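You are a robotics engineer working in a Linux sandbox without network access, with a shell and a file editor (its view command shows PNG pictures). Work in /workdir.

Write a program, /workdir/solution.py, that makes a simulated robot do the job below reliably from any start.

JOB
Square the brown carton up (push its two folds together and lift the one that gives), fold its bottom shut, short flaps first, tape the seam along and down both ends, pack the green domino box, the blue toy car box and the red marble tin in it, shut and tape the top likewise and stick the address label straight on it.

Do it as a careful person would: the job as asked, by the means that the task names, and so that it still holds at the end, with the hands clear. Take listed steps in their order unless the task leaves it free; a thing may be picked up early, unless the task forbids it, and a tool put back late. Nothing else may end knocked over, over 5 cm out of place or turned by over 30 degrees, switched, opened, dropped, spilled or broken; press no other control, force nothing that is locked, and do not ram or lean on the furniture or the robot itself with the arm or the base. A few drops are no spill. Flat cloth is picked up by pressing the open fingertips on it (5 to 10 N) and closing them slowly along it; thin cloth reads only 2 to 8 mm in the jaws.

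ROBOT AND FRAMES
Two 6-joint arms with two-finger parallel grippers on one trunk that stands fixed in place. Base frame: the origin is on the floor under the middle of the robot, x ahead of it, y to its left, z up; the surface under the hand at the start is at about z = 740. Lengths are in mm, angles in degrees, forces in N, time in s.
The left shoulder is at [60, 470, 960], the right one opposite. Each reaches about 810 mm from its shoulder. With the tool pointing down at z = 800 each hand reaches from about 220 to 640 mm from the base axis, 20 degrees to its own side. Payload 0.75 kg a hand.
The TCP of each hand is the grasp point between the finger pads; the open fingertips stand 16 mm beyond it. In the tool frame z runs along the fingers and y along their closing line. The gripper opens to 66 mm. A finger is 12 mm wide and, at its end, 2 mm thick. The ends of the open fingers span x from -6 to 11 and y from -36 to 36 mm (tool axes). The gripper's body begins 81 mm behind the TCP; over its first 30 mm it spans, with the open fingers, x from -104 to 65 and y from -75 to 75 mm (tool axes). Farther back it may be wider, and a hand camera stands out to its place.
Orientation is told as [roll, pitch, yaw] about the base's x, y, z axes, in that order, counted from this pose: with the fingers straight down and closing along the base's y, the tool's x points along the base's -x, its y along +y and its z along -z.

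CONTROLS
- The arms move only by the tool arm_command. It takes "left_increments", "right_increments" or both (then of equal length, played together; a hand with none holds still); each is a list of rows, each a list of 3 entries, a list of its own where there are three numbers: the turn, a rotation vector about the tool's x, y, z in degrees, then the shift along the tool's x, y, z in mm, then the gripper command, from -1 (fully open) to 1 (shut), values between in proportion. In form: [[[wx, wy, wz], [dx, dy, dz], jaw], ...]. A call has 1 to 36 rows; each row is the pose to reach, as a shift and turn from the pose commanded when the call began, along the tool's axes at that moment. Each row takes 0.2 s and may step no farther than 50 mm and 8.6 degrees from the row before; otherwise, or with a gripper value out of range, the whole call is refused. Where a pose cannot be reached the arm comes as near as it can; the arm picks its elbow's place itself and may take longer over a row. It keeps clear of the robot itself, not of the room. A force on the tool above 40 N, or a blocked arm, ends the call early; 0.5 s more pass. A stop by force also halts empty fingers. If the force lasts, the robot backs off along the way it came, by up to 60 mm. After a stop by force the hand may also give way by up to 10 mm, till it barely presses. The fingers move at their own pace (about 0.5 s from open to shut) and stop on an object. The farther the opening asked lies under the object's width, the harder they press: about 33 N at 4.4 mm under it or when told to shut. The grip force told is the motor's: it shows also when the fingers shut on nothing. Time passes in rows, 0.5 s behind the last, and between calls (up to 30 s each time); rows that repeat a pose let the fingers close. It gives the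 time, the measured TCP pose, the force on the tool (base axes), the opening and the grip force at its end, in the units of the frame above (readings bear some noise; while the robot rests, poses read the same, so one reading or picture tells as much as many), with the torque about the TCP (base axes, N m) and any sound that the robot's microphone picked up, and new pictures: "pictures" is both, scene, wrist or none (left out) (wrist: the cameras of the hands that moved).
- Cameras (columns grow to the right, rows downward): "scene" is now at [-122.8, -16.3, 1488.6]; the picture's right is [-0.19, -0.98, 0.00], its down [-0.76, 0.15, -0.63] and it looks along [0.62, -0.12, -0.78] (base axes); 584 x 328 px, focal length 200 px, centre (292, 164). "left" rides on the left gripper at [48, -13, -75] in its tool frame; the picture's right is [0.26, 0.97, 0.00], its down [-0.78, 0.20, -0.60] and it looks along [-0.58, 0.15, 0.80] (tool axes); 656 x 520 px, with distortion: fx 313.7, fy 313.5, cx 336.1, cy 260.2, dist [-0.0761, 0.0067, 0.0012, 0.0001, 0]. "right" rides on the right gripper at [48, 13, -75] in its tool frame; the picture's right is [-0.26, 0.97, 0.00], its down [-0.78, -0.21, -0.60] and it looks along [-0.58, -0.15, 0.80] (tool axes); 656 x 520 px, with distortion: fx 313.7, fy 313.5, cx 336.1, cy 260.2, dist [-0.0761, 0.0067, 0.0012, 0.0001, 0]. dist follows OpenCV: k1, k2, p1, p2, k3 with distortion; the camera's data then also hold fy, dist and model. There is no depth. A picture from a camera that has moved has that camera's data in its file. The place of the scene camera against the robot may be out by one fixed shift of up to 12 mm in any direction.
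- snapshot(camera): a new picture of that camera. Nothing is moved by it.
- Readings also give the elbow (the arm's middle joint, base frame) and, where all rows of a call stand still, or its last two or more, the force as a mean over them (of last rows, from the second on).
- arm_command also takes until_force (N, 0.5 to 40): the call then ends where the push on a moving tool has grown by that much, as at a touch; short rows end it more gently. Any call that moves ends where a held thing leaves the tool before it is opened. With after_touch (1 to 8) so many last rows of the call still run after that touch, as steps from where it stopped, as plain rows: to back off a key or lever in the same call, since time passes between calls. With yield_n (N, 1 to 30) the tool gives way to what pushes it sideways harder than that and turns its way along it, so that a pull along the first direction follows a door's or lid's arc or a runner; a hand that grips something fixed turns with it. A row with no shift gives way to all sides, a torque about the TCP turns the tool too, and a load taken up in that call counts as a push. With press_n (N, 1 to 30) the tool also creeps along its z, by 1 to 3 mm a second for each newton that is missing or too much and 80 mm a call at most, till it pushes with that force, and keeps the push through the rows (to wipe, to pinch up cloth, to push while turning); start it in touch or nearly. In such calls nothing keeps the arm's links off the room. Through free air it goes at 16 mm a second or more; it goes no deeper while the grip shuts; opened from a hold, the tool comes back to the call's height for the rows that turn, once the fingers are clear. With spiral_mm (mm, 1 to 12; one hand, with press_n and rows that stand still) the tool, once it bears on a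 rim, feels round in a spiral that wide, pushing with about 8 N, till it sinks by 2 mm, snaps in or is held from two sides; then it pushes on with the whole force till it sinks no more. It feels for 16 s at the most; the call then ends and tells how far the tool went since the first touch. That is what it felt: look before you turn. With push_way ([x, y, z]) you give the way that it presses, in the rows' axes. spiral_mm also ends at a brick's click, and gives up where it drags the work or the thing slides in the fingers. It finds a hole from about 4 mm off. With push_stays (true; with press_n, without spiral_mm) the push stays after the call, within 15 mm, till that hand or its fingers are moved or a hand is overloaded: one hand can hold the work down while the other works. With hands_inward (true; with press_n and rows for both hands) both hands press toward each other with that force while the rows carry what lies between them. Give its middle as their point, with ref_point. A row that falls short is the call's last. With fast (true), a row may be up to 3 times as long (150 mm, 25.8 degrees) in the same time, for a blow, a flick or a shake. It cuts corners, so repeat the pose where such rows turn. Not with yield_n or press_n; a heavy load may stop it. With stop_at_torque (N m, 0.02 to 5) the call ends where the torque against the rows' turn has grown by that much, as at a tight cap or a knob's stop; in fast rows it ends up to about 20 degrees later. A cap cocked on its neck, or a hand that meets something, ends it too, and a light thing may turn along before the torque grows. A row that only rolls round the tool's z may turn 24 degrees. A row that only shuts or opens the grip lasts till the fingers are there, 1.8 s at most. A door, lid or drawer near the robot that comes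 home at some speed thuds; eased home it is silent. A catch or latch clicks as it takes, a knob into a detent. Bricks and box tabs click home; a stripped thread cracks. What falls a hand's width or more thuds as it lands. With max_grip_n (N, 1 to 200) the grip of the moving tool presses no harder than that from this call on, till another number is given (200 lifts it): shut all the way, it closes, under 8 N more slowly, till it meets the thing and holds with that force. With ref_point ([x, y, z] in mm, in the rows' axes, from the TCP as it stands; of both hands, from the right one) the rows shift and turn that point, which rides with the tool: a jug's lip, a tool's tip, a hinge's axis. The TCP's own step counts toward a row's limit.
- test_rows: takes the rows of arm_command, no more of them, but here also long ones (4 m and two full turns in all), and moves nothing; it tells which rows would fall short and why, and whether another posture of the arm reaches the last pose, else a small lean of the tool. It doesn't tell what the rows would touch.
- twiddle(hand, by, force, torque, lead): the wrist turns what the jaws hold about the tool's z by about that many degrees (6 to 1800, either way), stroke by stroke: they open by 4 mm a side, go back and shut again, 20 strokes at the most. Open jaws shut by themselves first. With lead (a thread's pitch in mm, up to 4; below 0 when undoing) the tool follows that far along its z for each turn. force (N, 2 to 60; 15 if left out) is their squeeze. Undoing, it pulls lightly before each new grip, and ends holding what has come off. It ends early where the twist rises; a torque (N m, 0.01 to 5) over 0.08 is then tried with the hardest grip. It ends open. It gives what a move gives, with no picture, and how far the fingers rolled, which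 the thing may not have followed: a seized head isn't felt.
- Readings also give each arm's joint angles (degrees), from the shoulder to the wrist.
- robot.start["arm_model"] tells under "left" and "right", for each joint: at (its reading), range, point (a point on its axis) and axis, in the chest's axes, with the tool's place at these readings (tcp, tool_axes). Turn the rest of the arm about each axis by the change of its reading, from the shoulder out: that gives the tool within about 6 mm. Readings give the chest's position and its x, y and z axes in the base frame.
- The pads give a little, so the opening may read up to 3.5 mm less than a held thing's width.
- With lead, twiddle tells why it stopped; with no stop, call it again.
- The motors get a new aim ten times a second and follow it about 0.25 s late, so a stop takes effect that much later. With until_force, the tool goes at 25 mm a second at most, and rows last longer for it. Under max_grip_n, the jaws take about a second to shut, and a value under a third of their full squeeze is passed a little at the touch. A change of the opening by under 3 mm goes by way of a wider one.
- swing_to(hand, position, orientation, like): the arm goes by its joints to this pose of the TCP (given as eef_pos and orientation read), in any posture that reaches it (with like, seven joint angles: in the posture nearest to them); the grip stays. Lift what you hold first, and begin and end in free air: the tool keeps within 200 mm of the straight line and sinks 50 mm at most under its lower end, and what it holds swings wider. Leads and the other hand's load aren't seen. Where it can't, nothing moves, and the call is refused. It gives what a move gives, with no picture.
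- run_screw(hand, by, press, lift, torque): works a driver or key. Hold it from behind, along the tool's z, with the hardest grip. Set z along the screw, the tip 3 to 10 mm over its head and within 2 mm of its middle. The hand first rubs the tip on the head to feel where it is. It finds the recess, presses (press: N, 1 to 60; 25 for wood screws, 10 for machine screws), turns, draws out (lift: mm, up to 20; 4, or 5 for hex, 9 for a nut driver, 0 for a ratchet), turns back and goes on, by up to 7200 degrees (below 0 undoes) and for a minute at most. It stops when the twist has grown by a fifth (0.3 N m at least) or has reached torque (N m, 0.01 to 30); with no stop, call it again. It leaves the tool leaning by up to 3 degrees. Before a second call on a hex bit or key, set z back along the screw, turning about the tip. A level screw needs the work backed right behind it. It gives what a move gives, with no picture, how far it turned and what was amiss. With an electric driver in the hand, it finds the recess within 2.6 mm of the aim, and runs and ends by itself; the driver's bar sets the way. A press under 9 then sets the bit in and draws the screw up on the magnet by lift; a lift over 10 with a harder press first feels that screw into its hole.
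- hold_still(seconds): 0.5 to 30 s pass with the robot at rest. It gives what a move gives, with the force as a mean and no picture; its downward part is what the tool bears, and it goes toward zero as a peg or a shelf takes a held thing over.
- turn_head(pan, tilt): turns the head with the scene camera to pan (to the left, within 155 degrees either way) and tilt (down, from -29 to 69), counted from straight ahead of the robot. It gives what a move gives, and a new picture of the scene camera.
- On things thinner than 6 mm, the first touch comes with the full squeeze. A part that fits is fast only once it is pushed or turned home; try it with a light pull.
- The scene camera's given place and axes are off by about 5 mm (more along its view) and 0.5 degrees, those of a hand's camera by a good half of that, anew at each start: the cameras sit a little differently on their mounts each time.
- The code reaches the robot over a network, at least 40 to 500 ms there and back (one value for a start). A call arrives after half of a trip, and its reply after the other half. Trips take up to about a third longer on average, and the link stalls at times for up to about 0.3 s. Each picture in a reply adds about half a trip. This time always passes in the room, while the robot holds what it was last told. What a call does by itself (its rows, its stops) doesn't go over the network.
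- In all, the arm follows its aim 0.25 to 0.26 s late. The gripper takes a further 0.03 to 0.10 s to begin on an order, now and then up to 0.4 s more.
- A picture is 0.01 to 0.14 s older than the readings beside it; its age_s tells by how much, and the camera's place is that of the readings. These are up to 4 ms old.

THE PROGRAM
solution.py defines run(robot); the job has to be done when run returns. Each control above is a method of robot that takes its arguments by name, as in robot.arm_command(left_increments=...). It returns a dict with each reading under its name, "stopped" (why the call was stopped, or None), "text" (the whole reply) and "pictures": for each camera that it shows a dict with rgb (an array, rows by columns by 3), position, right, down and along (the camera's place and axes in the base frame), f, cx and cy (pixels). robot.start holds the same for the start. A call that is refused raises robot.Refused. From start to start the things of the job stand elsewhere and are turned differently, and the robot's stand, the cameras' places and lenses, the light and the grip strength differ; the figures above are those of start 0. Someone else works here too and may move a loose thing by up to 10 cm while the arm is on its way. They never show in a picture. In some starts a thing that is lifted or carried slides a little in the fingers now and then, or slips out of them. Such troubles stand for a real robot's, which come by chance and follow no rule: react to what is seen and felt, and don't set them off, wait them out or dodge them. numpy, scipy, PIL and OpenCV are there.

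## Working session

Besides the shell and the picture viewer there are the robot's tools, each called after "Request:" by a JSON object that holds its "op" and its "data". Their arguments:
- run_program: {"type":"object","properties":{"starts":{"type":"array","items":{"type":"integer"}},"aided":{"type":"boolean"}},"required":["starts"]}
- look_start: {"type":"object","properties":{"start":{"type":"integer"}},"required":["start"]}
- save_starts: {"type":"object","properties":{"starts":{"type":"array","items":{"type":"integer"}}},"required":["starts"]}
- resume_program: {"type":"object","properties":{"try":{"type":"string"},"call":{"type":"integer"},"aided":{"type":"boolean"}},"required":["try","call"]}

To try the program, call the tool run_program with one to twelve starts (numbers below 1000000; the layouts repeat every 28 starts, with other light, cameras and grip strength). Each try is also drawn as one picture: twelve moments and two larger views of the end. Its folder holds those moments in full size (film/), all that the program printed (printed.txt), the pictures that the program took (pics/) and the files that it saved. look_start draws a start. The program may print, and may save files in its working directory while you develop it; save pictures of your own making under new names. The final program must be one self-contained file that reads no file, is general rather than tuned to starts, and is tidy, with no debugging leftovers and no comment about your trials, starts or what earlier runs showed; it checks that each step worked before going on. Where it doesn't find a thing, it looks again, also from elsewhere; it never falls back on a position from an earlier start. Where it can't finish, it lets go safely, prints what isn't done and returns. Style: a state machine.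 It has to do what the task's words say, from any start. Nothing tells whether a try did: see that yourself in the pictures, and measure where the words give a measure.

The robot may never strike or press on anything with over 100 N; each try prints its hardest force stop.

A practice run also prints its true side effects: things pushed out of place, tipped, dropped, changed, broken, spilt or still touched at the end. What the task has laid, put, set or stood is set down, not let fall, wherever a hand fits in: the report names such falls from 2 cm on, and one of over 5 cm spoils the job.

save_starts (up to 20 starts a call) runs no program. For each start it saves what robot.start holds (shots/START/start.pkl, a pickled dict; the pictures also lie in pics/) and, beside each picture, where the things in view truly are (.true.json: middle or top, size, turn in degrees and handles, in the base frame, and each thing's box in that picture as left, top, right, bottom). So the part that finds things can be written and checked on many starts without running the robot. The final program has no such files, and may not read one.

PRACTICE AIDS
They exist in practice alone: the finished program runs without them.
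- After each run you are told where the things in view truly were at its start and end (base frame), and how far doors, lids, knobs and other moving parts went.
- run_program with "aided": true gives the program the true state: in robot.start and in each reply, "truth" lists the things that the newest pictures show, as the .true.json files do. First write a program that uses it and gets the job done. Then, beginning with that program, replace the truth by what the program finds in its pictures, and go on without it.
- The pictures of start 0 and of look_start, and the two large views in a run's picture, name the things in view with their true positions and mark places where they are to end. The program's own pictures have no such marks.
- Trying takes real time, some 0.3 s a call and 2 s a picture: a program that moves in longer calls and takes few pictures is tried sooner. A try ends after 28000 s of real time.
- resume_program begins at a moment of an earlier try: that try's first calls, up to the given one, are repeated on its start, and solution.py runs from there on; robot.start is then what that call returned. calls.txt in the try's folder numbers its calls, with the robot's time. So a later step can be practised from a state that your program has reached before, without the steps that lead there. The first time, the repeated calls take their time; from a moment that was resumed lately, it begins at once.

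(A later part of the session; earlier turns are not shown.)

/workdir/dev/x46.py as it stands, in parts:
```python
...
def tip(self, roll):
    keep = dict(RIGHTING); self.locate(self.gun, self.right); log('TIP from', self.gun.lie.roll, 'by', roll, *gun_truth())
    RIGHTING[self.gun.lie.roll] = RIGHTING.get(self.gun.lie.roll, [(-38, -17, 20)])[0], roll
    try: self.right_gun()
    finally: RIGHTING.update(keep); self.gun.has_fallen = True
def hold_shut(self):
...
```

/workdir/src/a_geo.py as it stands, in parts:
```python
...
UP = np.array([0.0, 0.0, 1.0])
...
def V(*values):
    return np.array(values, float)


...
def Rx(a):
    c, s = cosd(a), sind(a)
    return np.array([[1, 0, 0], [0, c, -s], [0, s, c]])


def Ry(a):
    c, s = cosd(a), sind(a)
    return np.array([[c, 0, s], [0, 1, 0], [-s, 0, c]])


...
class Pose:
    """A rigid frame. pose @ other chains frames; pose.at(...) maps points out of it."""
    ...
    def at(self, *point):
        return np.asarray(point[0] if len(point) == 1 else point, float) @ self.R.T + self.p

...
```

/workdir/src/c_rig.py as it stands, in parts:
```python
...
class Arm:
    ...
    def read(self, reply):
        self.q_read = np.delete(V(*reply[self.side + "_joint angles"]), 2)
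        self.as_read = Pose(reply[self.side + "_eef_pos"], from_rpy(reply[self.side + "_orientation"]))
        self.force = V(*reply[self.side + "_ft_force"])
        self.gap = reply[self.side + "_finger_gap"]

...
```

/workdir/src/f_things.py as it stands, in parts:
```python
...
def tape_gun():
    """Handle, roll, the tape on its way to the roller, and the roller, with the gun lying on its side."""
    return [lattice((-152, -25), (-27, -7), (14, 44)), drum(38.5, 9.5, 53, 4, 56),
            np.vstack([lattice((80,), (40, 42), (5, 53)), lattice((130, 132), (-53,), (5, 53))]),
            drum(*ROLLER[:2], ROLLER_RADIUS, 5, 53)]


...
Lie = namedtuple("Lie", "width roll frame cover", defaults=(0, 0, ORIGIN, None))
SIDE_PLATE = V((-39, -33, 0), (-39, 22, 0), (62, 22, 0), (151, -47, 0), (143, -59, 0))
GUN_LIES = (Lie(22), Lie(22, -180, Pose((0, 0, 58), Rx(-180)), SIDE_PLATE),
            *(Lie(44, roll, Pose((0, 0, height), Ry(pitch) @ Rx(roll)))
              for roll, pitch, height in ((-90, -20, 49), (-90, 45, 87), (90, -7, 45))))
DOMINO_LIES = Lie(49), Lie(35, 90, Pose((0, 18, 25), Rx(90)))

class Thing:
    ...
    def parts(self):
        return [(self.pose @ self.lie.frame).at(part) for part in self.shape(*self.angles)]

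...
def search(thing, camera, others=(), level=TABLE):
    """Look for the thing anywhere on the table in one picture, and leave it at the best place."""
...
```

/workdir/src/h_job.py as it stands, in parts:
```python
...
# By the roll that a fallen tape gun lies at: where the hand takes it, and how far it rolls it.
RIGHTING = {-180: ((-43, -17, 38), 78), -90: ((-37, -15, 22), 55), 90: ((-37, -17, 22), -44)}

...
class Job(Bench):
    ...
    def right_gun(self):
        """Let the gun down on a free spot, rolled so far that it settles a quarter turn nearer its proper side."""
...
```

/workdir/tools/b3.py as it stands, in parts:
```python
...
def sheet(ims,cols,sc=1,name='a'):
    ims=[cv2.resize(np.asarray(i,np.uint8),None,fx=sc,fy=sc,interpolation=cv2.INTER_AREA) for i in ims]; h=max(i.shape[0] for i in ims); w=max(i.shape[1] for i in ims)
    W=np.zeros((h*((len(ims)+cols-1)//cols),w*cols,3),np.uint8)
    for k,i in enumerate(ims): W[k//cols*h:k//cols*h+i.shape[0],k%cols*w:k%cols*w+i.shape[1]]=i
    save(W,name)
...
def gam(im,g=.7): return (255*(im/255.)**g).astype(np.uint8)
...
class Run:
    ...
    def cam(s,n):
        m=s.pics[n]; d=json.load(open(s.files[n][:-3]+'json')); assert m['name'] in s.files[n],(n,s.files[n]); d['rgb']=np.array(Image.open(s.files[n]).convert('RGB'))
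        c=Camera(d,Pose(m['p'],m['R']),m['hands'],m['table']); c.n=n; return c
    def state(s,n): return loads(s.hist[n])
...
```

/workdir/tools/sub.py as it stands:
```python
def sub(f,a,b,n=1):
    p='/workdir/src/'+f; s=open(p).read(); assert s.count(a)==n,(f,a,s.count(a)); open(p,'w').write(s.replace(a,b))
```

```bash
cd /workdir && for s in 0 3 10 24 17 21; do tools/gl 099 $s | grep -v "search scene\|search left\|== \|has_moved" | cut -c1-140 | head -32; done
```

```text
--- 0
#155 t327 TIP from 0 by -80 [ 549. -453. 769.] -7.0 0
#172 t360 let go, gap 21.8 F [-6.2 -3.4 5.2] model [ 569. -474. 805.] [ 572. -468. 806.] -18.0 80
#181 t382 search right 0.31 0.38 0.88 0.43 0.56
#181 t382 TIP from -90 by -55 [ 521. -441. 789.] -6.0 90
#183 t387 search right 0.31 0.42 0.88 0.43 0.53
#197 t425 let go, gap 45.8 F [-6.2 -2.5 3.7] model [ 559. -484. 794.] [ 561. -480. 796.] 1.0 145
#206 t442 search right 0.42 0.94 0.00 0.00 0.00
#208 t446 search right 0.41 0.94 0.52 0.00 0.00
#208 t446 LIE -180 [ 556. -470. 767.] 15.0 176
#210 t451 search right 0.00 0.94 0.00 0.00 0.00
#215 t466 ! right_gun:1897 pick_up>glide stopped in row 11 (right hand): the force on the tool passed its limit at 40 N (the readings are fr
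right_gun: stopped in row 11 (right hand): the force on the tool passed its limit at 40 N (the readings are from after the stop); the comman
#227 t486 search right 0.48 0.96 0.00 0.00 0.00
#229 t491 search right 0.00 0.93 0.00 0.00 0.00
#229 t491 LIE -180 [ 579. -462. 767.] 16.0 176
#231 t495 search right 0.00 0.94 0.00 0.00 0.00
#239 t518 search right 0.00 0.90 0.00 0.00 0.00
#243 t532 ! right_gun:1897 pick_up>glide stopped in row 11 (right hand): the force on the tool passed its limit at 40 N (the readings are fr
right_gun: stopped in row 11 (right hand): the force on the tool passed its limit at 40 N (the readings are from after the stop); the comman
#255 t552 search right 0.00 0.91 0.00 0.00 0.00
#257 t558 search right 0.00 0.88 0.00 0.00 0.00
#257 t558 LIE -180 [ 604. -453. 767.] 19.0 176
#259 t566 search right 0.00 0.87 0.00 0.00 0.00
#266 t591 search right 0.00 0.89 0.00 0.00 0.00
#272 t612 search right 0.00 0.89 0.00 0.00 0.00
#280 t640 search right 0.00 0.90 0.00 0.00 0.49
#288 t665 search right 0.00 0.89 0.00 0.00 0.00
#295 t685 search right 0.00 0.91 0.00 0.00 0.00
right_gun: the tape gun could not be picked up
#299 t698 end
--- 3
#194 t412 TIP from 0 by -80 [ 625. -416. 769.] 17.0 0
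#211 t463 let go, gap 22.0 F [-2.6 0.2 2.5] model [ 609. -424. 806.] [ 613. -429. 807.] -31.0 80
#220 t488 search right 0.16 0.27 0.85 0.44 0.63
#220 t488 TIP from -90 by -55 [ 566. -401. 789.] -18.0 90
#222 t492 search right 0.15 0.33 0.85 0.44 0.62
#229 t511 search right 0.25 0.34 0.82 0.35 0.62
#242 t544 let go, gap 46.1 F [-9.6 0.2 12.6] model [ 534. -435. 808.] [ 524. -440. 802.] -59.0 146
#251 t563 search right 0.48 0.94 0.00 0.00 0.00
#253 t568 search right 0.49 0.93 0.00 0.00 0.00
#253 t568 LIE -180 [ 558. -383. 767.] -23.0 176
#255 t574 search right 0.50 0.93 0.00 0.00 0.00
#262 t596 ! right_gun:1897 pick_up>glide stopped in row 11 (right hand): the force on the tool passed its limit at 40 N (the readings are fr
right_gun: stopped in row 11 (right hand): the force on the tool passed its limit at 40 N (the readings are from after the stop); the comman
#274 t618 search right 0.48 0.96 0.20 0.00 0.00
#276 t624 search right 0.51 0.94 0.00 0.00 0.00
#276 t624 LIE -180 [ 583. -374. 767.] -24.0 176
#278 t628 search right 0.49 0.95 0.00 0.00 0.00
#285 t647 ! right_gun:1897 pick_up>glide stopped in row 11 (right hand): the force on the tool passed its limit at 40 N (the readings are fr
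right_gun: stopped in row 11 (right hand): the force on the tool passed its limit at 40 N (the readings are from after the stop); the comman
#297 t670 search right 0.53 0.96 0.21 0.12 0.00
#299 t675 search right 0.50 0.96 0.00 0.00 0.93
#299 t675 LIE -180 [ 605. -365. 767.] -27.0 176
#301 t682 search right 0.50 0.95 0.00 0.00 0.00
#311 t711 search right 0.00 0.90 0.00 0.00 0.00
#319 t737 search right 0.45 0.94 0.00 0.29 0.00
#329 t764 search right 0.00 0.92 0.00 0.00 0.00
#335 t782 search right 0.41 0.95 0.55 0.27 0.20
#343 t800 search right 0.43 0.95 0.55 0.27 0.19
right_gun: the tape gun could not be picked up
#347 t810 end
--- 10
#155 t369 TIP from 0 by -80 [ 634. -414. 769.] 16.0 0
#171 t425 let go, gap 21.8 F [-5.6 -3.4 6.5] model [ 521. -371. 806.] [ 520. -376. 806.] -5.0 80
#180 t451 search right 0.00 0.32 0.00 0.00 0.42
#180 t451 confirm tape gun q0.19 s0.89 d [-20 3 0] [ 0 0 -4] err [21 33 30]
#185 t464 search right 0.32 0.35 0.27 0.36 0.67
#185 t464 confirm tape gun q0.67 s0.77 d [0 0 0] [0 0 0] err [165 -68 30]
#185 t464 TIP from 90 by -55 [ 510. -369. 799.] 4.0 90
#187 t470 search right 0.00 0.42 0.55 0.27 0.35
#187 t470 confirm tape gun q0.10 s0.85 d [39 7 0] [ 0 0 -12] err [139 -47 30]
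#192 t482 search right 0.34 0.35 0.26 0.36 0.64
#192 t482 confirm tape gun q0.65 s0.76 d [0 1 0] [0 0 0] err [165 -69 30]
#193 t492 ! right_gun:1897 pick_up>travel right hand out of reach, approached as far as the arm can: row 26 (row 26: the arm would meet the 
#195 t496 ! right_gun:1897 pick_up>glide right hand out of reach, approached as far as the arm can: row 3 (row 3: the arm would meet the rob
#199 t501 ! right_gun:1897 pick_up>rise right hand out of reach, approached as far as the arm can: row 4 (row 4: the arm would meet the robo
#201 t507 search right 0.00 0.30 0.00 0.00 0.00
#201 t507 confirm tape gun q0.04 s0.35 d [108 -15 0] [ 0 0 -2] err [ 58 -53 30]
#206 t519 search right 0.61(0.6) 0.79 0.80 0.38 0.31
hold_shut: the tape gun lies on another side
#215 t538 search right 0.45 0.68(0.5) 0.47 0.47 0.55(0.5)
#215 t538 confirm tape gun q0.69 s0.55 d [ 0 -1 0] [0 0 2] err [133 -49 30]
#220 t552 search right 0.61(0.5) 0.78 0.81 0.29 0.33
#222 t559 search right 0.00 0.75(0.5) 0.46 0.00 0.61(0.4)
#227 t574 search right 0.63(0.5) 0.78 0.82 0.38 0.33
#227 t574 LIE -90 [ 510. -369. 799.] 4.0 90
#229 t582 search right 0.35 0.75(0.5) 0.44 0.00 0.59(0.5)
#234 t598 search right 0.62(0.6) 0.77 0.82 0.36 0.32
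#235 t606 ! right_gun:1897 pick_up>travel right hand out of reach, approached as far as the arm can: row 7 (row 7: joint 5 at its end (1 is 
#237 t609 ! right_gun:1897 pick_up>settle right hand out of reach, approached as far as the arm can: row 1 (row 1: joint 5 at its end (1 is 
#242 t616 search right 0.36 0.35 0.00 0.44 0.51
#242 t616 confirm tape gun q0.36 s0.87 d [ 20 -35 0] [ 0 0 -23] err [-177 66 30]
#247 t630 search right 0.59 0.75 0.76 0.54 0.54(0.6)
--- 24
#159 t339 TIP from 0 by -80 [ 509. -516. 769.] -8.0 0
#175 t369 let go, gap 21.8 F [-6.6 -2.3 5.4] model [ 569. -472. 806.] [ 569. -473. 805.] -19.0 80
#184 t390 search right 0.17 0.40 0.86 0.43 0.52
#184 t390 TIP from -90 by -55 [ 535. -451. 789.] -14.0 90
#186 t394 search right 0.16 0.41 0.86 0.41 0.52
#201 t431 let go, gap 45.4 F [-7.5 0.4 10.1] model [ 574. -486. 806.] [ 564. -489. 802.] -54.0 146
#213 t458 search right 0.00 0.95 0.00 0.00 0.00
#215 t463 search right 0.53 0.95 0.00 0.00 0.00
#217 t466 search right 0.52 0.94 0.00 0.00 0.00
#217 t466 LIE -180 [ 559. -466. 767.] -22.0 176
#219 t470 search right 0.50 0.94 0.00 0.00 0.00
#224 t490 ! right_gun:1897 pick_up>glide stopped in row 11 (right hand): the force on the tool passed its limit at 40 N (the readings are fr
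right_gun: stopped in row 11 (right hand): the force on the tool passed its limit at 40 N (the readings are from after the stop); the comman
#236 t510 search right 0.49 0.97 0.22 0.00 0.00
#238 t515 search right 0.49 0.94 0.00 0.00 0.00
#238 t515 LIE -180 [ 586. -462. 767.] -22.0 176
#240 t519 search right 0.52 0.95 0.00 0.00 0.00
#245 t539 ! right_gun:1897 pick_up>glide stopped in row 11 (right hand): the force on the tool passed its limit at 40 N (the readings are fr
right_gun: stopped in row 11 (right hand): the force on the tool passed its limit at 40 N (the readings are from after the stop); the comman
#257 t562 search right 0.48 0.97 0.00 0.26 0.00
#259 t567 search right 0.44 0.96 0.49 0.00 0.51
#259 t567 LIE -180 [ 610. -456. 767.] -22.0 176
#261 t574 search right 0.43 0.96 0.50 0.00 0.50
#269 t605 search right 0.00 0.91 0.00 0.00 0.00
#273 t622 ! right_gun:1897 pick_up>glide stopped in row 11 (right hand): the force on the tool passed its limit at 40 N (the readings are fr
right_gun: stopped in row 11 (right hand): the force on the tool passed its limit at 40 N (the readings are from after the stop); the comman
#273 t622 end
--- 17
#191 t412 TIP from 0 by -80 [ 519. -466. 769.] 10.0 0
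#204 t438 let go, gap 21.8 F [-6.7 -2.5 4.8] model [ 569. -474. 804.] [ 578. -473. 806.] -19.0 80
#216 t469 search right 0.00 0.53 0.75 0.77 0.52
#218 t476 search right 0.00 0.30 0.42 0.46 0.42
#218 t476 confirm tape gun q0.44 s0.85 d [22 -4 0] [0 0 5] err [-103 46 33]
#226 t497 search right 0.00 0.53 0.75 0.77 0.52
#228 t504 search right 0.38 0.42 0.47 0.60 0.41
#228 t504 confirm tape gun q0.55 s1.00 d [-1 -1 0] [0 0 0] err [ 324 -252 33]
#236 t526 search right 0.00 0.51 0.76 0.76 0.51
#238 t530 search right 0.16 0.38 0.51 0.39 0.43
#238 t530 confirm tape gun q0.47 s1.00 d [-32 2 0] [ 0 0 -6] err [-57 26 33]
#246 t548 search right 0.00 0.54 0.76 0.76 0.52
hold_shut: the tape gun is not clear to see
#255 t567 search right 0.02 0.46 0.56 0.42 0.41
#255 t567 confirm tape gun q0.56 s1.00 d [-7 0 0] [0 0 0] err [18 30 33]
#263 t590 search right 0.00 0.53 0.76 0.76 0.53
#265 t599 search right 0.36 0.42 0.47 0.48 0.41
#265 t599 confirm tape gun q0.46 s0.69 d [-51 0 0] [ 0 0 15] err [-24 42 33]
#273 t627 search right 0.00 0.53 0.76 0.76 0.53
#275 t633 search right 0.14 0.47 0.49 0.39 0.42
#275 t633 confirm tape gun q0.49 s1.00 d [-32 2 0] [ 0 0 -7] err [-57 25 33]
#283 t655 search right 0.00 0.52 0.75 0.75 0.52
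hold_shut: the tape gun is not clear to see
#292 t675 search right 0.00 0.31 0.41 0.45 0.41
#292 t675 confirm tape gun q0.43 s0.85 d [22 -3 0] [0 0 5] err [-104 45 33]
#300 t700 search right 0.00 0.53 0.75 0.76 0.51
#302 t710 search right 0.36 0.42 0.49 0.59 0.45
#302 t710 confirm tape gun q0.45 s0.68 d [-50 0 0] [ 0 0 15] err [-25 42 33]
#310 t734 search right 0.00 0.53 0.75 0.74 0.51
#312 t739 search right 0.18 0.48 0.74 0.47 0.47
#312 t739 confirm tape gun q0.66 s1.00 d [0 0 0] [0 0 0] err [22 31 33]
--- 21
#159 t396 TIP from 0 by -80 [ 569. -466. 769.] 10.0 0
#177 t451 let go, gap 22.1 F [-5.4 -2.9 4.7] model [ 520. -372. 804.] [ 516. -377. 805.] -1.0 81
#186 t477 search right 0.00 0.28 0.00 0.00 0.38
#186 t477 confirm tape gun q0.24 s0.82 d [27 3 0] [0 0 2] err [-31 31 30]
#191 t489 search right 0.26 0.24 0.50 0.43 0.67
#191 t489 confirm tape gun q0.66 s0.74 d [0 0 0] [0 0 0] err [158 -70 30]
#191 t489 TIP from 90 by -55 [ 504. -372. 799.] 5.0 90
#193 t496 search right 0.00 0.29 0.54 0.58 0.35
#193 t496 confirm tape gun q0.05 s0.77 d [110 -14 0] [ 0 0 -8] err [ 56 -49 30]
#198 t508 search right 0.27 0.25 0.59 0.49 0.55
#198 t508 confirm tape gun q0.53 s0.88 d [-9 12 0] [ 0 0 -11] err [ 0 21 30]
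#203 t521 search right 0.00 0.51 0.45 0.00 0.47
#203 t521 confirm tape gun q0.42 s0.91 d [-39 12 0] [ 0 0 -6] err [32 25 30]
hold_shut: the tape gun is not clear to see
#215 t544 search right 0.00 0.32 0.00 0.00 0.40
#215 t544 confirm tape gun q0.26 s0.89 d [-5 1 0] [ 0 0 -1] err [-1 32 30]
#220 t558 search right 0.34 0.25 0.49 0.43 0.45
#220 t558 confirm tape gun q0.53 s0.88 d [-10 13 0] [ 0 0 -11] err [ 1 21 30]
#225 t570 search right 0.00 0.44 0.44 0.00 0.45
#225 t570 confirm tape gun q0.37 s0.91 d [-58 14 0] [ 0 0 -6] err [51 24 30]
hold_shut: the tape gun is not clear to see
#237 t598 search right 0.00 0.31 0.00 0.00 0.40
#237 t598 confirm tape gun q0.26 s0.88 d [-6 1 0] [0 0 0] err [ 1 32 30]
#242 t615 search right 0.25 0.25 0.59 0.49 0.64
#242 t615 confirm tape gun q0.64 s0.75 d [ 0 -1 0] [0 0 1] err [158 -70 30]
#244 t625 search right 0.00 0.28 0.54 0.57 0.35
#244 t625 confirm tape gun q0.01 s0.77 d [112 -15 0] [ 0 0 -9] err [ 53 -48 30]
#249 t638 search right 0.23 0.25 0.45 0.38 0.65
#249 t638 confirm tape gun q0.62 s0.75 d [ 1 -1 0] [0 0 0] err [156 -69 30]
#249 t638 LIE 90 [ 504. -372. 799.] 5.0 90
#251 t647 search right 0.00 0.30 0.48 0.50 0.38
```

```bash
cd /workdir && python3 - <<'E'
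exec(open('tools/sub.py').read())
sub('h_job.py','-180: ((-43, -17, 38), 78)','-180: ((-64, -17, 38), 78)')
s=open('dev/x46.py').read()
s=s.replace('''    try: self.right_gun()
    finally: RIGHTING''','''    global slant; _sl = slant; slant = lambda lean, x, y: _sl(min(lean, 10), x, y)
    try: self.right_gun()
    finally: slant = _sl; RIGHTING''')
open('dev/x46.py','w').write(s)
E
tools/mk stop=tape x=x46.py; python3 - <<'E'
exec(open('/workdir/tools/b3.py').read())
R=Run('099/17'); sheet([gam(R.cam(n).rgb) for n in (216,218,228)],3)
E
```

```text
built 15:14:59
```

View /workdir/view/a.png

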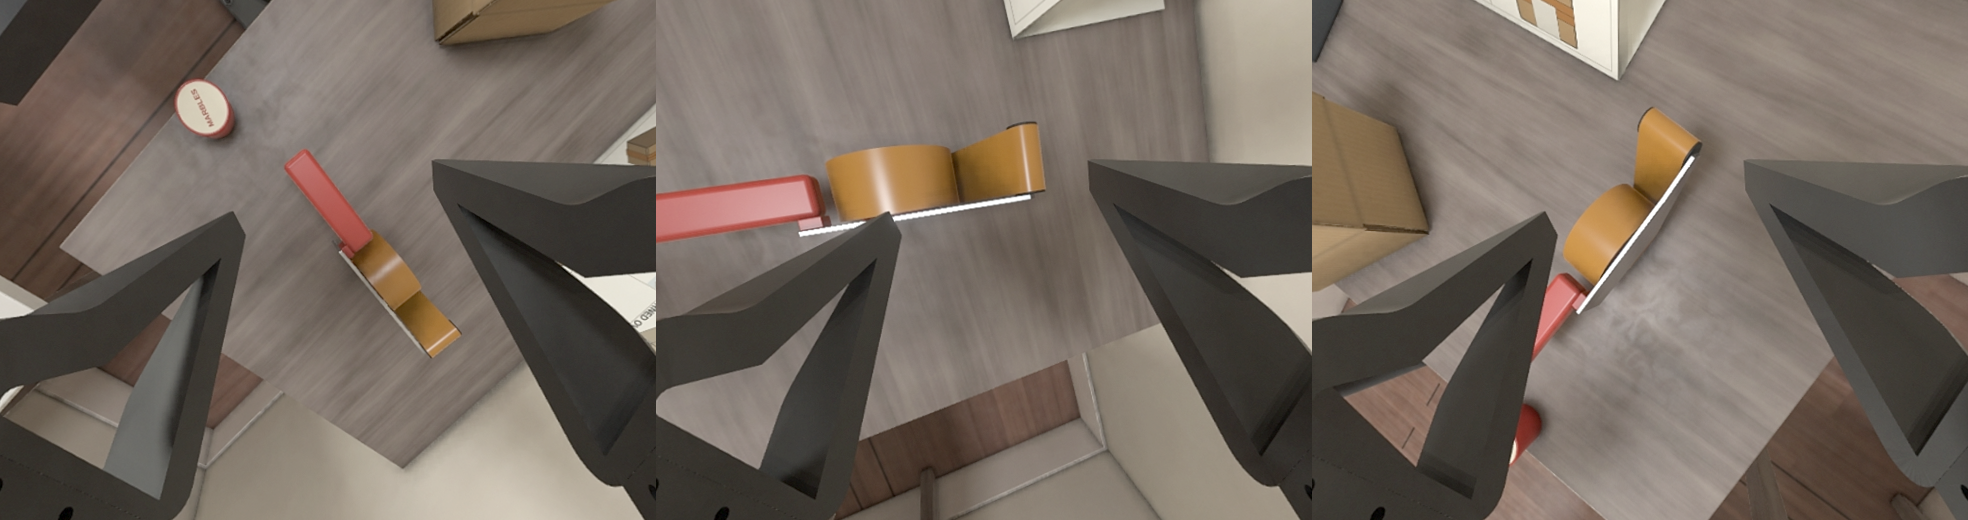

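```bash
cd /workdir && python3 - <<'E'
exec(open('tools/sub.py').read())
sub('f_things.py','''SIDE_PLATE = V((-39, -33, 0), (-39, 22, 0), (62, 22, 0), (151, -47, 0), (143, -59, 0))
GUN_LIES = (Lie(22), Lie(22, -180, Pose((0, 0, 58), Rx(-180)), SIDE_PLATE),
            *(Lie(44, roll, Pose((0, 0, height), Ry(pitch) @ Rx(roll)))
              for roll, pitch, height in ((-90, -20, 49), (-90, 45, 87), (90, -7, 45))))
''','''

def gun_on_edge(roll, pitch):
    frame = Pose((0, 0, 0), Ry(pitch) @ Rx(roll))
    return Lie(44, roll, frame - frame.at(np.vstack(tape_gun()))[:, 2].min() * UP)


SIDE_PLATE = V((-39, -33, 0), (-39, 22, 0), (62, 22, 0), (151, -47, 0), (143, -59, 0))
GUN_LIES = (Lie(22), Lie(22, -180, Pose((0, 0, 58), Rx(-180)), SIDE_PLATE), gun_on_edge(90, -7),
            *(gun_on_edge(-90, pitch) for pitch in range(-20, 46, 13)))
''')
E
cat > /tmp/pl.py <<'E'
exec(open('/workdir/tools/b3.py').read())
print([(l.roll,round(l.frame.p[2])) for l in GUN_LIES])
for r,ns in (('099/17',(216,218,228,238,255)),('099/10',(180,185,206,215,242)),('099/21',(186,191,198,203)),('099/0',(181,206)),('099/3',(220,229)),('098/0',(180,203))):
  R=Run(r); S=R.state(max(k for k in R.hist if k<=ns[0])); J=S['job']; g=J['gun']; g.lies=GUN_LIES
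  for t in J['things']: t.lie=Lie(*t.lie)
  others=[p for t in J['things'] if t.name=='marble tin' for p in t.parts()]
  for n in ns:
    c=R.cam(n); out=[]; t0=time.time(); res=[]
    T=[x for m in range(n,0,-1) for x in R.T[m]['truth'] or [] if x['name']=='red tape gun'][0]
    for lie in GUN_LIES:
        g.lie=lie; m=search(g,c,others); out.append('%.2f'%(m[0]*(m[1]>=.45))); res.append((m[0]*(m[1]>=.45),g.pose,lie,m[1]))
    q,p,l,s=max(res,key=lambda x:x[0]); F=p@l.frame
    print(r,n,' '.join(out),'seen %.1f'%s,'handle err',(F.at(-93,-17,29)-T['handles'][0]).round(),'%.1fs'%(time.time()-t0))
E
python3 /tmp/pl.py
```

```text
[(0, 0), (-180, 58), (90, 45), (-90, 49), (-90, 57), (-90, 66), (-90, 74), (-90, 81), (-90, 87)]
099/17 216 0.00 0.53 0.52 0.76 0.84 0.88 0.77 0.61 0.77 seen 1.0 handle err [-5. -2. 13.] 3.3s
099/17 218 0.00 0.30 0.42 0.42 0.75 0.82 0.80 0.46 0.46 seen 0.9 handle err [-4. -4. 13.] 2.8s
099/17 228 0.38 0.42 0.48 0.46 0.61 0.60 0.58 0.53 0.58 seen 0.8 handle err [ -6.   4. -17.] 4.6s
099/17 238 0.16 0.38 0.44 0.51 0.36 0.38 0.41 0.43 0.40 seen 1.0 handle err [ -5.  -6. -47.] 1.9s
099/17 255 0.02 0.46 0.41 0.55 0.76 0.86 0.53 0.39 0.42 seen 1.0 handle err [-1. -3. 13.] 2.3s
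099/10 180 0.00 0.32 0.42 0.00 0.00 0.00 0.00 0.00 0.00 seen 1.0 handle err [288.  15. -49.] 3.9s
099/10 185 0.32 0.35 0.69 0.27 0.58 0.56 0.63 0.57 0.36 seen 0.8 handle err [-138. -107.  -49.] 2.7s
099/10 206 0.61 0.79 0.31 0.82 0.53 0.39 0.00 0.00 0.36 seen 0.8 handle err [ 35.  45. -33.] 3.8s
099/10 215 0.45 0.68 0.55 0.47 0.00 0.00 0.00 0.00 0.00 seen 0.5 handle err [-136.   56.  -37.] 2.9s
099/10 242 0.36 0.35 0.51 0.00 0.40 0.37 0.38 0.28 0.43 seen 0.7 handle err [ 11.  47. -49.] 2.4s
099/21 186 0.00 0.28 0.38 0.00 0.00 0.00 0.00 0.00 0.00 seen 1.0 handle err [305.  26. -48.] 3.6s
099/21 191 0.24 0.24 0.66 0.48 0.77 0.62 0.63 0.58 0.45 seen 0.9 handle err [ 6.  4. -2.] 4.2s
099/21 198 0.25 0.24 0.62 0.57 0.77 0.62 0.62 0.56 0.49 seen 0.9 handle err [ 5.  4. -2.] 4.2s
099/21 203 0.00 0.49 0.47 0.45 0.52 0.60 0.63 0.66 0.00 seen 0.8 handle err [32. 11. 80.] 4.1s
099/0 181 0.31 0.38 0.56 0.88 0.83 0.62 0.33 0.36 0.44 seen 1.0 handle err [-1. -5.  1.] 5.6s
099/0 206 0.42 0.94 0.00 0.00 0.00 0.00 0.00 0.00 0.00 seen 1.0 handle err [-2. -6.  8.] 2.8s
099/3 220 0.16 0.27 0.64 0.86 0.80 0.54 0.29 0.31 0.43 seen 1.0 handle err [-3. -1.  1.] 2.9s
099/3 229 0.25 0.34 0.62 0.82 0.80 0.53 0.37 0.36 0.34 seen 0.9 handle err [-2. -2.  1.] 2.8s
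098/0 180 0.83 0.31 0.22 0.52 0.41 0.00 0.00 0.00 0.32 seen 1.0 handle err [-2. -5.  0.] 7.5s
098/0 203 0.92 0.39 0.40 0.39 0.39 0.00 0.00 0.35 0.00 seen 0.8 handle err [-1. -6.  0.] 4.3s
```

```bash
cd /workdir && python3 - <<'E'
exec(open('tools/sub.py').read())
sub('f_things.py','range(-20, 46, 13)','range(-20, 47, 11)')
E
tools/mk stop=tape x=x46.py
```

```text
built 15:16:37
```

Request:
{"op": "run_program", "data": {"starts": [0,3,24,17], "aided": true}}

```text
start 0: the program ran to its end; ended at 467 s after 218 calls; force stops 1, the hardest at 40 N; side effects: none; picture: runs/100_start0/film.png
truly, at the start (base frame, mm): brown carton middle [419.0, -63.0, 742.0], turned -74.0 degrees; green domino box middle [451.0, 163.0, 758.0], turned 131.0 degrees; brown carton inside top [376.0, -76.0, 828.0], turned -74.0 degrees; blue toy car box middle [504.0, 304.0, 760.0], turned 11.0 degrees; red marble tin middle [321.0, -396.0, 766.0], turned -101.0 degrees; address label middle [606.0, 181.0, 815.0], turned -103.0 degrees; brown carton back bottom flap middle [377.0, -253.0, 752.0], turned to 0.0 degrees (shut 90.0, open 0.0); brown carton back wall middle [467.0, -226.0, 752.0], turned to 178.0 degrees (shut 90.0, open 0.0); brown carton left wall middle [409.0, -30.0, 749.0], turned to 2.0 degrees (shut 90.0, open 0.0); brown carton left bottom flap middle [323.0, -55.0, 749.0], turned to 0.0 degrees (shut 90.0, open 0.0); brown carton front bottom flap middle [329.0, -90.0, 742.0], turned to 0.0 degrees (shut 90.0, open 0.0); brown carton left top flap middle [496.0, -4.0, 749.0], turned to 0.0 degrees (shut 90.0, open 0.0); brown carton back top flap middle [557.0, -200.0, 752.0], turned to 0.0 degrees (shut 90.0, open 0.0);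 brown carton front top flap middle [509.0, -37.0, 742.0], turned to 0.0 degrees (shut 90.0, open 0.0); label feeder middle [638.0, 174.0, 777.0], turned -103.0 degrees; red tape gun middle [549.0, -453.0, 769.0], turned -7.0 degrees
truly, at the end (base frame, mm): brown carton middle [329.0, -130.0, 876.0], turned -38.0 degrees; green domino box middle [451.0, 163.0, 758.0], turned 131.0 degrees; blue toy car box middle [504.0, 304.0, 760.0], turned 11.0 degrees; red marble tin middle [305.0, -392.0, 766.0], turned -100.0 degrees; address label middle [606.0, 181.0, 815.0], turned -103.0 degrees; red tape gun middle [479.0, -443.0, 789.0], turned -13.0 degrees; brown carton back bottom flap middle [418.0, -18.0, 957.0], turned to 46.2 degrees (shut 90.0, open 0.0); brown carton left bottom flap middle [320.0, -14.0, 923.0], turned to 89.7 degrees (shut 90.0, open 0.0); brown carton left wall middle [286.0, 13.0, 876.0], turned to 89.2 degrees (shut 90.0, open 0.0); brown carton front bottom flap middle [348.0, -105.0, 957.0], turned to 46.2 degrees (shut 90.0, open 0.0); brown carton back wall middle [437.0, 6.0, 876.0], turned to 90.8 degrees (shut 90.0, open 0.0); brown carton right bottom flap middle [445.0, -110.0, 919.0], turned to 95.7 degrees (shut 90.0, open 0.0); brown carton left top flap middle [286.0, 13.0, 787.0], turned to 0.1 degrees (shut 90.0, open 0.0); brown carton back top flap middle [437.0, 6.0, 783.0], turned to 0.3 degrees (shut 90.0, open 0.0); brown carton right top flap middle [479.0, -137.0, 787.0], turned to 0.1 degrees (shut 90.0, open 0.0); brown carton front top flap middle [329.0, -129.0, 783.0], turned to 1.8 degrees (shut 90.0, open 0.0)
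truly, parts that move: brown carton back bottom flap turns from 90 (shut) to 0 (open) degrees: 0 at the start, 0 to 90.6 on the way, 46.2 at the end; brown carton back wall turns from 90 (shut) to 0 (open) degrees: 178 at the start, 45 to 178 on the way, 90.8 at the end; brown carton left wall turns from 90 (shut) to 0 (open) degrees: 2 at the start, 2 to 135 on the way, 89.2 at the end; brown carton left bottom flap turns from 90 (shut) to 0 (open) degrees: 0 at the start, 0 to 156.8 on the way, 89.7 at the end; brown carton front bottom flap turns from 90 (shut) to 0 (open) degrees: 0 at the start, 0 to 90.5 on the way, 46.2 at the end; brown carton left top flap turns from 90 (shut) to 0 (open) degrees: 0 at the start, 0 to 0.1 on the way, 0.1 at the end; brown carton back top flap turns from 90 (shut) to 0 (open) degrees: 0 at the start, -1.4 to 1.2 on the way, 0.3 at the end; brown carton front top flap turns from 90 (shut) to 0 (open) degrees: 0 at the start, 0 to 3.6 on the way, 1.8 at the end

start 3: the program ran to its end; ended at 956 s after 402 calls; force stops 1, the hardest at 40 N; side effects: carton back bottom is still touched; carton front bottom is still touched; pc gun is still touched; picture: runs/100_start3/film.png
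truly, at the start (base frame, mm): brown carton middle [428.0, -24.0, 742.0], turned -80.0 degrees; green domino box middle [480.0, 151.0, 758.0], turned -5.0 degrees; brown carton inside top [384.0, -32.0, 828.0], turned -80.0 degrees; blue toy car box middle [446.0, 323.0, 760.0], turned 109.0 degrees; red marble tin middle [402.0, -407.0, 766.0], turned -79.0 degrees; address label middle [624.0, 171.0, 815.0], turned -98.0 degrees; brown carton back bottom flap middle [365.0, -208.0, 752.0], turned to 0.0 degrees (shut 90.0, open 0.0); brown carton left bottom flap middle [333.0, -5.0, 749.0], turned to 0.0 degrees (shut 90.0, open 0.0); brown carton back wall middle [457.0, -192.0, 752.0], turned to 178.0 degrees (shut 90.0, open 0.0); brown carton front bottom flap middle [335.0, -40.0, 742.0], turned to 0.0 degrees (shut 90.0, open 0.0); brown carton left wall middle [422.0, 10.0, 749.0], turned to 2.0 degrees (shut 90.0, open 0.0); brown carton left top flap middle [510.0, 26.0, 749.0], turned to 0.0 degrees (shut 90.0, open 0.0); brown carton back top flap middle [550.0, -175.0, 752.0], turned to 0.0 degrees (shut 90.0, open 0.0); brown carton front top flap middle [520.0, -8.0, 742.0], turned to 0.0 degrees (shut 90.0, open 0.0); label feeder middle [656.0, 167.0, 777.0], turned -98.0 degrees
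truly, at the end (base frame, mm): brown carton middle [346.0, -131.0, 876.0], turned -35.0 degrees; green domino box middle [480.0, 151.0, 758.0], turned -5.0 degrees; brown carton inside top [395.0, -60.0, 921.0], turned -35.0 degrees; blue toy car box middle [446.0, 323.0, 760.0], turned 109.0 degrees; red marble tin middle [399.0, -409.0, 766.0], turned -76.0 degrees; address label middle [624.0, 171.0, 815.0], turned -98.0 degrees; brown carton left bottom flap middle [332.0, -18.0, 922.0], turned to 91.3 degrees (shut 90.0, open 0.0); red tape gun middle [454.0, -274.0, 1095.0], turned 144.0 degrees; brown carton back bottom flap middle [426.0, -27.0, 927.0], turned to 90.4 degrees (shut 90.0, open 0.0); brown carton left wall middle [298.0, 8.0, 876.0], turned to 87.7 degrees (shut 90.0, open 0.0); brown carton front bottom flap middle [371.0, -96.0, 927.0], turned to 90.3 degrees (shut 90.0, open 0.0); brown carton back wall middle [450.0, 8.0, 877.0], turned to 92.3 degrees (shut 90.0, open 0.0); brown carton right bottom flap middle [464.0, -105.0, 919.0], turned to 95.6 degrees (shut 90.0, open 0.0); brown carton left top flap middle [299.0, 8.0, 786.0], turned to 0.5 degrees (shut 90.0, open 0.0); brown carton back top flap middle [451.0, 9.0, 783.0], turned to -1.1 degrees (shut 90.0, open 0.0); brown carton front top flap middle [349.0, -128.0, 782.0], turned to 4.7 degrees (shut 90.0, open 0.0)
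truly, parts that move: brown carton back bottom flap turns from 90 (shut) to 0 (open) degrees: 0 at the start, 0 to 90.5 on the way, 90.4 at the end; brown carton left bottom flap turns from 90 (shut) to 0 (open) degrees: 0 at the start, 0 to 163.3 on the way, 91.3 at the end; brown carton back wall turns from 90 (shut) to 0 (open) degrees: 178 at the start, 45 to 178 on the way, 92.3 at the end; brown carton front bottom flap turns from 90 (shut) to 0 (open) degrees: 0 at the start, 0 to 90.8 on the way, 90.3 at the end; brown carton left wall turns from 90 (shut) to 0 (open) degrees: 2 at the start, 2 to 135 on the way, 87.7 at the end; brown carton left top flap turns from 90 (shut) to 0 (open) degrees: 0 at the start, -0.5 to 1.1 on the way, 0.5 at the end; brown carton back top flap turns from 90 (shut) to 0 (open) degrees: 0 at the start, -2.5 to 2.6 on the way, -1.1 at the end; brown carton front top flap turns from 90 (shut) to 0 (open) degrees: 0 at the start, -0.3 to 6.5 on the way, 4.7 at the end

start 24: the program ran to its end; ended at 705 s after 305 calls; force stops 1, the hardest at 40 N; side effects: carton back bottom is still touched; carton front bottom is still touched; pc gun is still touched; picture: runs/100_start24/film.png
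truly, at the start (base frame, mm): brown carton middle [410.0, -173.0, 742.0], turned -78.0 degrees; green domino box middle [337.0, 189.0, 758.0], turned 91.0 degrees; brown carton inside top [366.0, -182.0, 828.0], turned -78.0 degrees; blue toy car box middle [245.0, 227.0, 760.0], turned -74.0 degrees; red marble tin middle [249.0, -373.0, 766.0], turned -83.0 degrees; address label middle [481.0, 166.0, 815.0], turned -106.0 degrees; label feeder middle [513.0, 156.0, 777.0], turned -106.0 degrees; brown carton left wall middle [403.0, -139.0, 749.0], turned to 2.0 degrees (shut 90.0, open 0.0); brown carton left bottom flap middle [315.0, -157.0, 749.0], turned to 0.0 degrees (shut 90.0, open 0.0); brown carton left top flap middle [491.0, -121.0, 749.0], turned to 0.0 degrees (shut 90.0, open 0.0); brown carton back bottom flap middle [352.0, -358.0, 752.0], turned to 0.0 degrees (shut 90.0, open 0.0); brown carton back wall middle [444.0, -340.0, 752.0], turned to 178.0 degrees (shut 90.0, open 0.0); brown carton front bottom flap middle [318.0, -192.0, 742.0], turned to 0.0 degrees (shut 90.0, open 0.0); brown carton front top flap middle [502.0, -154.0, 742.0], turned to 0.0 degrees (shut 90.0, open 0.0); brown carton back top flap middle [536.0, -321.0, 752.0], turned to 0.0 degrees (shut 90.0, open 0.0); red tape gun middle [509.0, -516.0, 769.0], turned -8.0 degrees
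truly, at the end (base frame, mm): brown carton middle [327.0, -138.0, 876.0], turned -37.0 degrees; green domino box middle [337.0, 189.0, 758.0], turned 91.0 degrees; brown carton inside top [379.0, -68.0, 921.0], turned -37.0 degrees; blue toy car box middle [245.0, 227.0, 760.0], turned -74.0 degrees; red marble tin middle [249.0, -373.0, 766.0], turned -83.0 degrees; address label middle [481.0, 166.0, 815.0], turned -106.0 degrees; brown carton left bottom flap middle [316.0, -21.0, 916.0], turned to 99.5 degrees (shut 90.0, open 0.0); red tape gun middle [423.0, -282.0, 1088.0], turned 139.0 degrees; brown carton back bottom flap middle [406.0, -34.0, 926.0], turned to 90.7 degrees (shut 90.0, open 0.0); brown carton left wall middle [282.0, 4.0, 876.0], turned to 89.6 degrees (shut 90.0, open 0.0); brown carton front bottom flap middle [353.0, -103.0, 926.0], turned to 90.8 degrees (shut 90.0, open 0.0); brown carton back wall middle [432.0, 1.0, 876.0], turned to 90.4 degrees (shut 90.0, open 0.0); brown carton right bottom flap middle [443.0, -116.0, 917.0], turned to 98.6 degrees (shut 90.0, open 0.0); brown carton left top flap middle [282.0, 4.0, 786.0], turned to 0.0 degrees (shut 90.0, open 0.0); brown carton back top flap middle [433.0, 2.0, 783.0], turned to -1.8 degrees (shut 90.0, open 0.0); brown carton front top flap middle [330.0, -135.0, 783.0], turned to 4.6 degrees (shut 90.0, open 0.0)
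truly, parts that move: brown carton left wall turns from 90 (shut) to 0 (open) degrees: 2 at the start, 2 to 135 on the way, 89.6 at the end; brown carton left bottom flap turns from 90 (shut) to 0 (open) degrees: 0 at the start, 0 to 154.8 on the way, 99.5 at the end; brown carton left top flap turns from 90 (shut) to 0 (open) degrees: 0 at the start, 0 to 0 on the way, 0 at the end; brown carton back bottom flap turns from 90 (shut) to 0 (open) degrees: 0 at the start, 0 to 90.7 on the way, 90.7 at the end; brown carton back wall turns from 90 (shut) to 0 (open) degrees: 178 at the start, 45 to 178 on the way, 90.4 at the end; brown carton front bottom flap turns from 90 (shut) to 0 (open) degrees: 0 at the start, 0 to 90.8 on the way, 90.8 at the end; brown carton front top flap turns from 90 (shut) to 0 (open) degrees: 0 at the start, -0.2 to 5.5 on the way, 4.6 at the end; brown carton back top flap turns from 90 (shut) to 0 (open) degrees: 0 at the start, -2.7 to 1.2 on the way, -1.8 at the end

start 17: the program ran to its end; ended at 874 s after 372 calls; force stops 1, the hardest at 40 N; side effects: carton back bottom is still touched; carton front bottom is still touched; pc gun is still touched; picture: runs/100_start17/film.png
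truly, at the start (base frame, mm): brown carton middle [455.0, -45.0, 742.0], turned -90.0 degrees; green domino box middle [387.0, 144.0, 758.0], turned -4.0 degrees; brown carton inside top [410.0, -45.0, 828.0], turned -90.0 degrees; blue toy car box middle [458.0, 235.0, 760.0], turned -162.0 degrees; red marble tin middle [307.0, -471.0, 766.0], turned 158.0 degrees; address label middle [573.0, 190.0, 815.0], turned -90.0 degrees; brown carton back bottom flap middle [361.0, -215.0, 752.0], turned to 0.0 degrees (shut 90.0, open 0.0); brown carton front bottom flap middle [361.0, -45.0, 742.0], turned to 0.0 degrees (shut 90.0, open 0.0); brown carton left bottom flap middle [365.0, -10.0, 749.0], turned to 0.0 degrees (shut 90.0, open 0.0); brown carton back wall middle [455.0, -215.0, 752.0], turned to 178.0 degrees (shut 90.0, open 0.0); brown carton left wall middle [455.0, -10.0, 749.0], turned to 2.0 degrees (shut 90.0, open 0.0); brown carton back top flap middle [549.0, -215.0, 752.0], turned to 0.0 degrees (shut 90.0, open 0.0); brown carton front top flap middle [549.0, -45.0, 742.0], turned to 0.0 degrees (shut 90.0, open 0.0); brown carton left top flap middle [545.0, -10.0, 749.0], turned to 0.0 degrees (shut 90.0, open 0.0); label feeder middle [606.0, 190.0, 777.0], turned -90.0 degrees
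truly, at the end (base frame, mm): brown carton middle [338.0, -140.0, 876.0], turned -36.0 degrees; green domino box middle [387.0, 144.0, 758.0], turned -4.0 degrees; brown carton inside top [389.0, -70.0, 921.0], turned -36.0 degrees; blue toy car box middle [458.0, 235.0, 760.0], turned -162.0 degrees; red marble tin middle [307.0, -471.0, 766.0], turned 158.0 degrees; address label middle [573.0, 190.0, 815.0], turned -90.0 degrees; brown carton left bottom flap middle [327.0, -24.0, 916.0], turned to 99.7 degrees (shut 90.0, open 0.0); red tape gun middle [441.0, -283.0, 1092.0], turned 145.0 degrees; brown carton back bottom flap middle [418.0, -37.0, 926.0], turned to 90.6 degrees (shut 90.0, open 0.0); brown carton left wall middle [293.0, 2.0, 876.0], turned to 88.8 degrees (shut 90.0, open 0.0); brown carton front bottom flap middle [364.0, -105.0, 926.0], turned to 90.7 degrees (shut 90.0, open 0.0); brown carton back wall middle [444.0, -2.0, 876.0], turned to 91.2 degrees (shut 90.0, open 0.0); brown carton right bottom flap middle [455.0, -117.0, 917.0], turned to 97.4 degrees (shut 90.0, open 0.0); brown carton left top flap middle [293.0, 2.0, 786.0], turned to 0.0 degrees (shut 90.0, open 0.0); brown carton back top flap middle [445.0, -1.0, 783.0], turned to -1.8 degrees (shut 90.0, open 0.0); brown carton front top flap middle [341.0, -135.0, 782.0], turned to 6.6 degrees (shut 90.0, open 0.0)
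truly, parts that move: brown carton back bottom flap turns from 90 (shut) to 0 (open) degrees: 0 at the start, 0 to 90.6 on the way, 90.6 at the end; brown carton front bottom flap turns from 90 (shut) to 0 (open) degrees: 0 at the start, 0 to 90.8 on the way, 90.7 at the end; brown carton left bottom flap turns from 90 (shut) to 0 (open) degrees: 0 at the start, 0 to 156.5 on the way, 99.7 at the end; brown carton back wall turns from 90 (shut) to 0 (open) degrees: 178 at the start, 45 to 178 on the way, 91.2 at the end; brown carton left wall turns from 90 (shut) to 0 (open) degrees: 2 at the start, 2 to 135 on the way, 88.8 at the end; brown carton back top flap turns from 90 (shut) to 0 (open) degrees: 0 at the start, -2.8 to 1.5 on the way, -1.8 at the end; brown carton front top flap turns from 90 (shut) to 0 (open) degrees: 0 at the start, -0.4 to 7.6 on the way, 6.6 at the end; brown carton left top flap turns from 90 (shut) to 0 (open) degrees: 0 at the start, 0 to 0 on the way, 0 at the end
```

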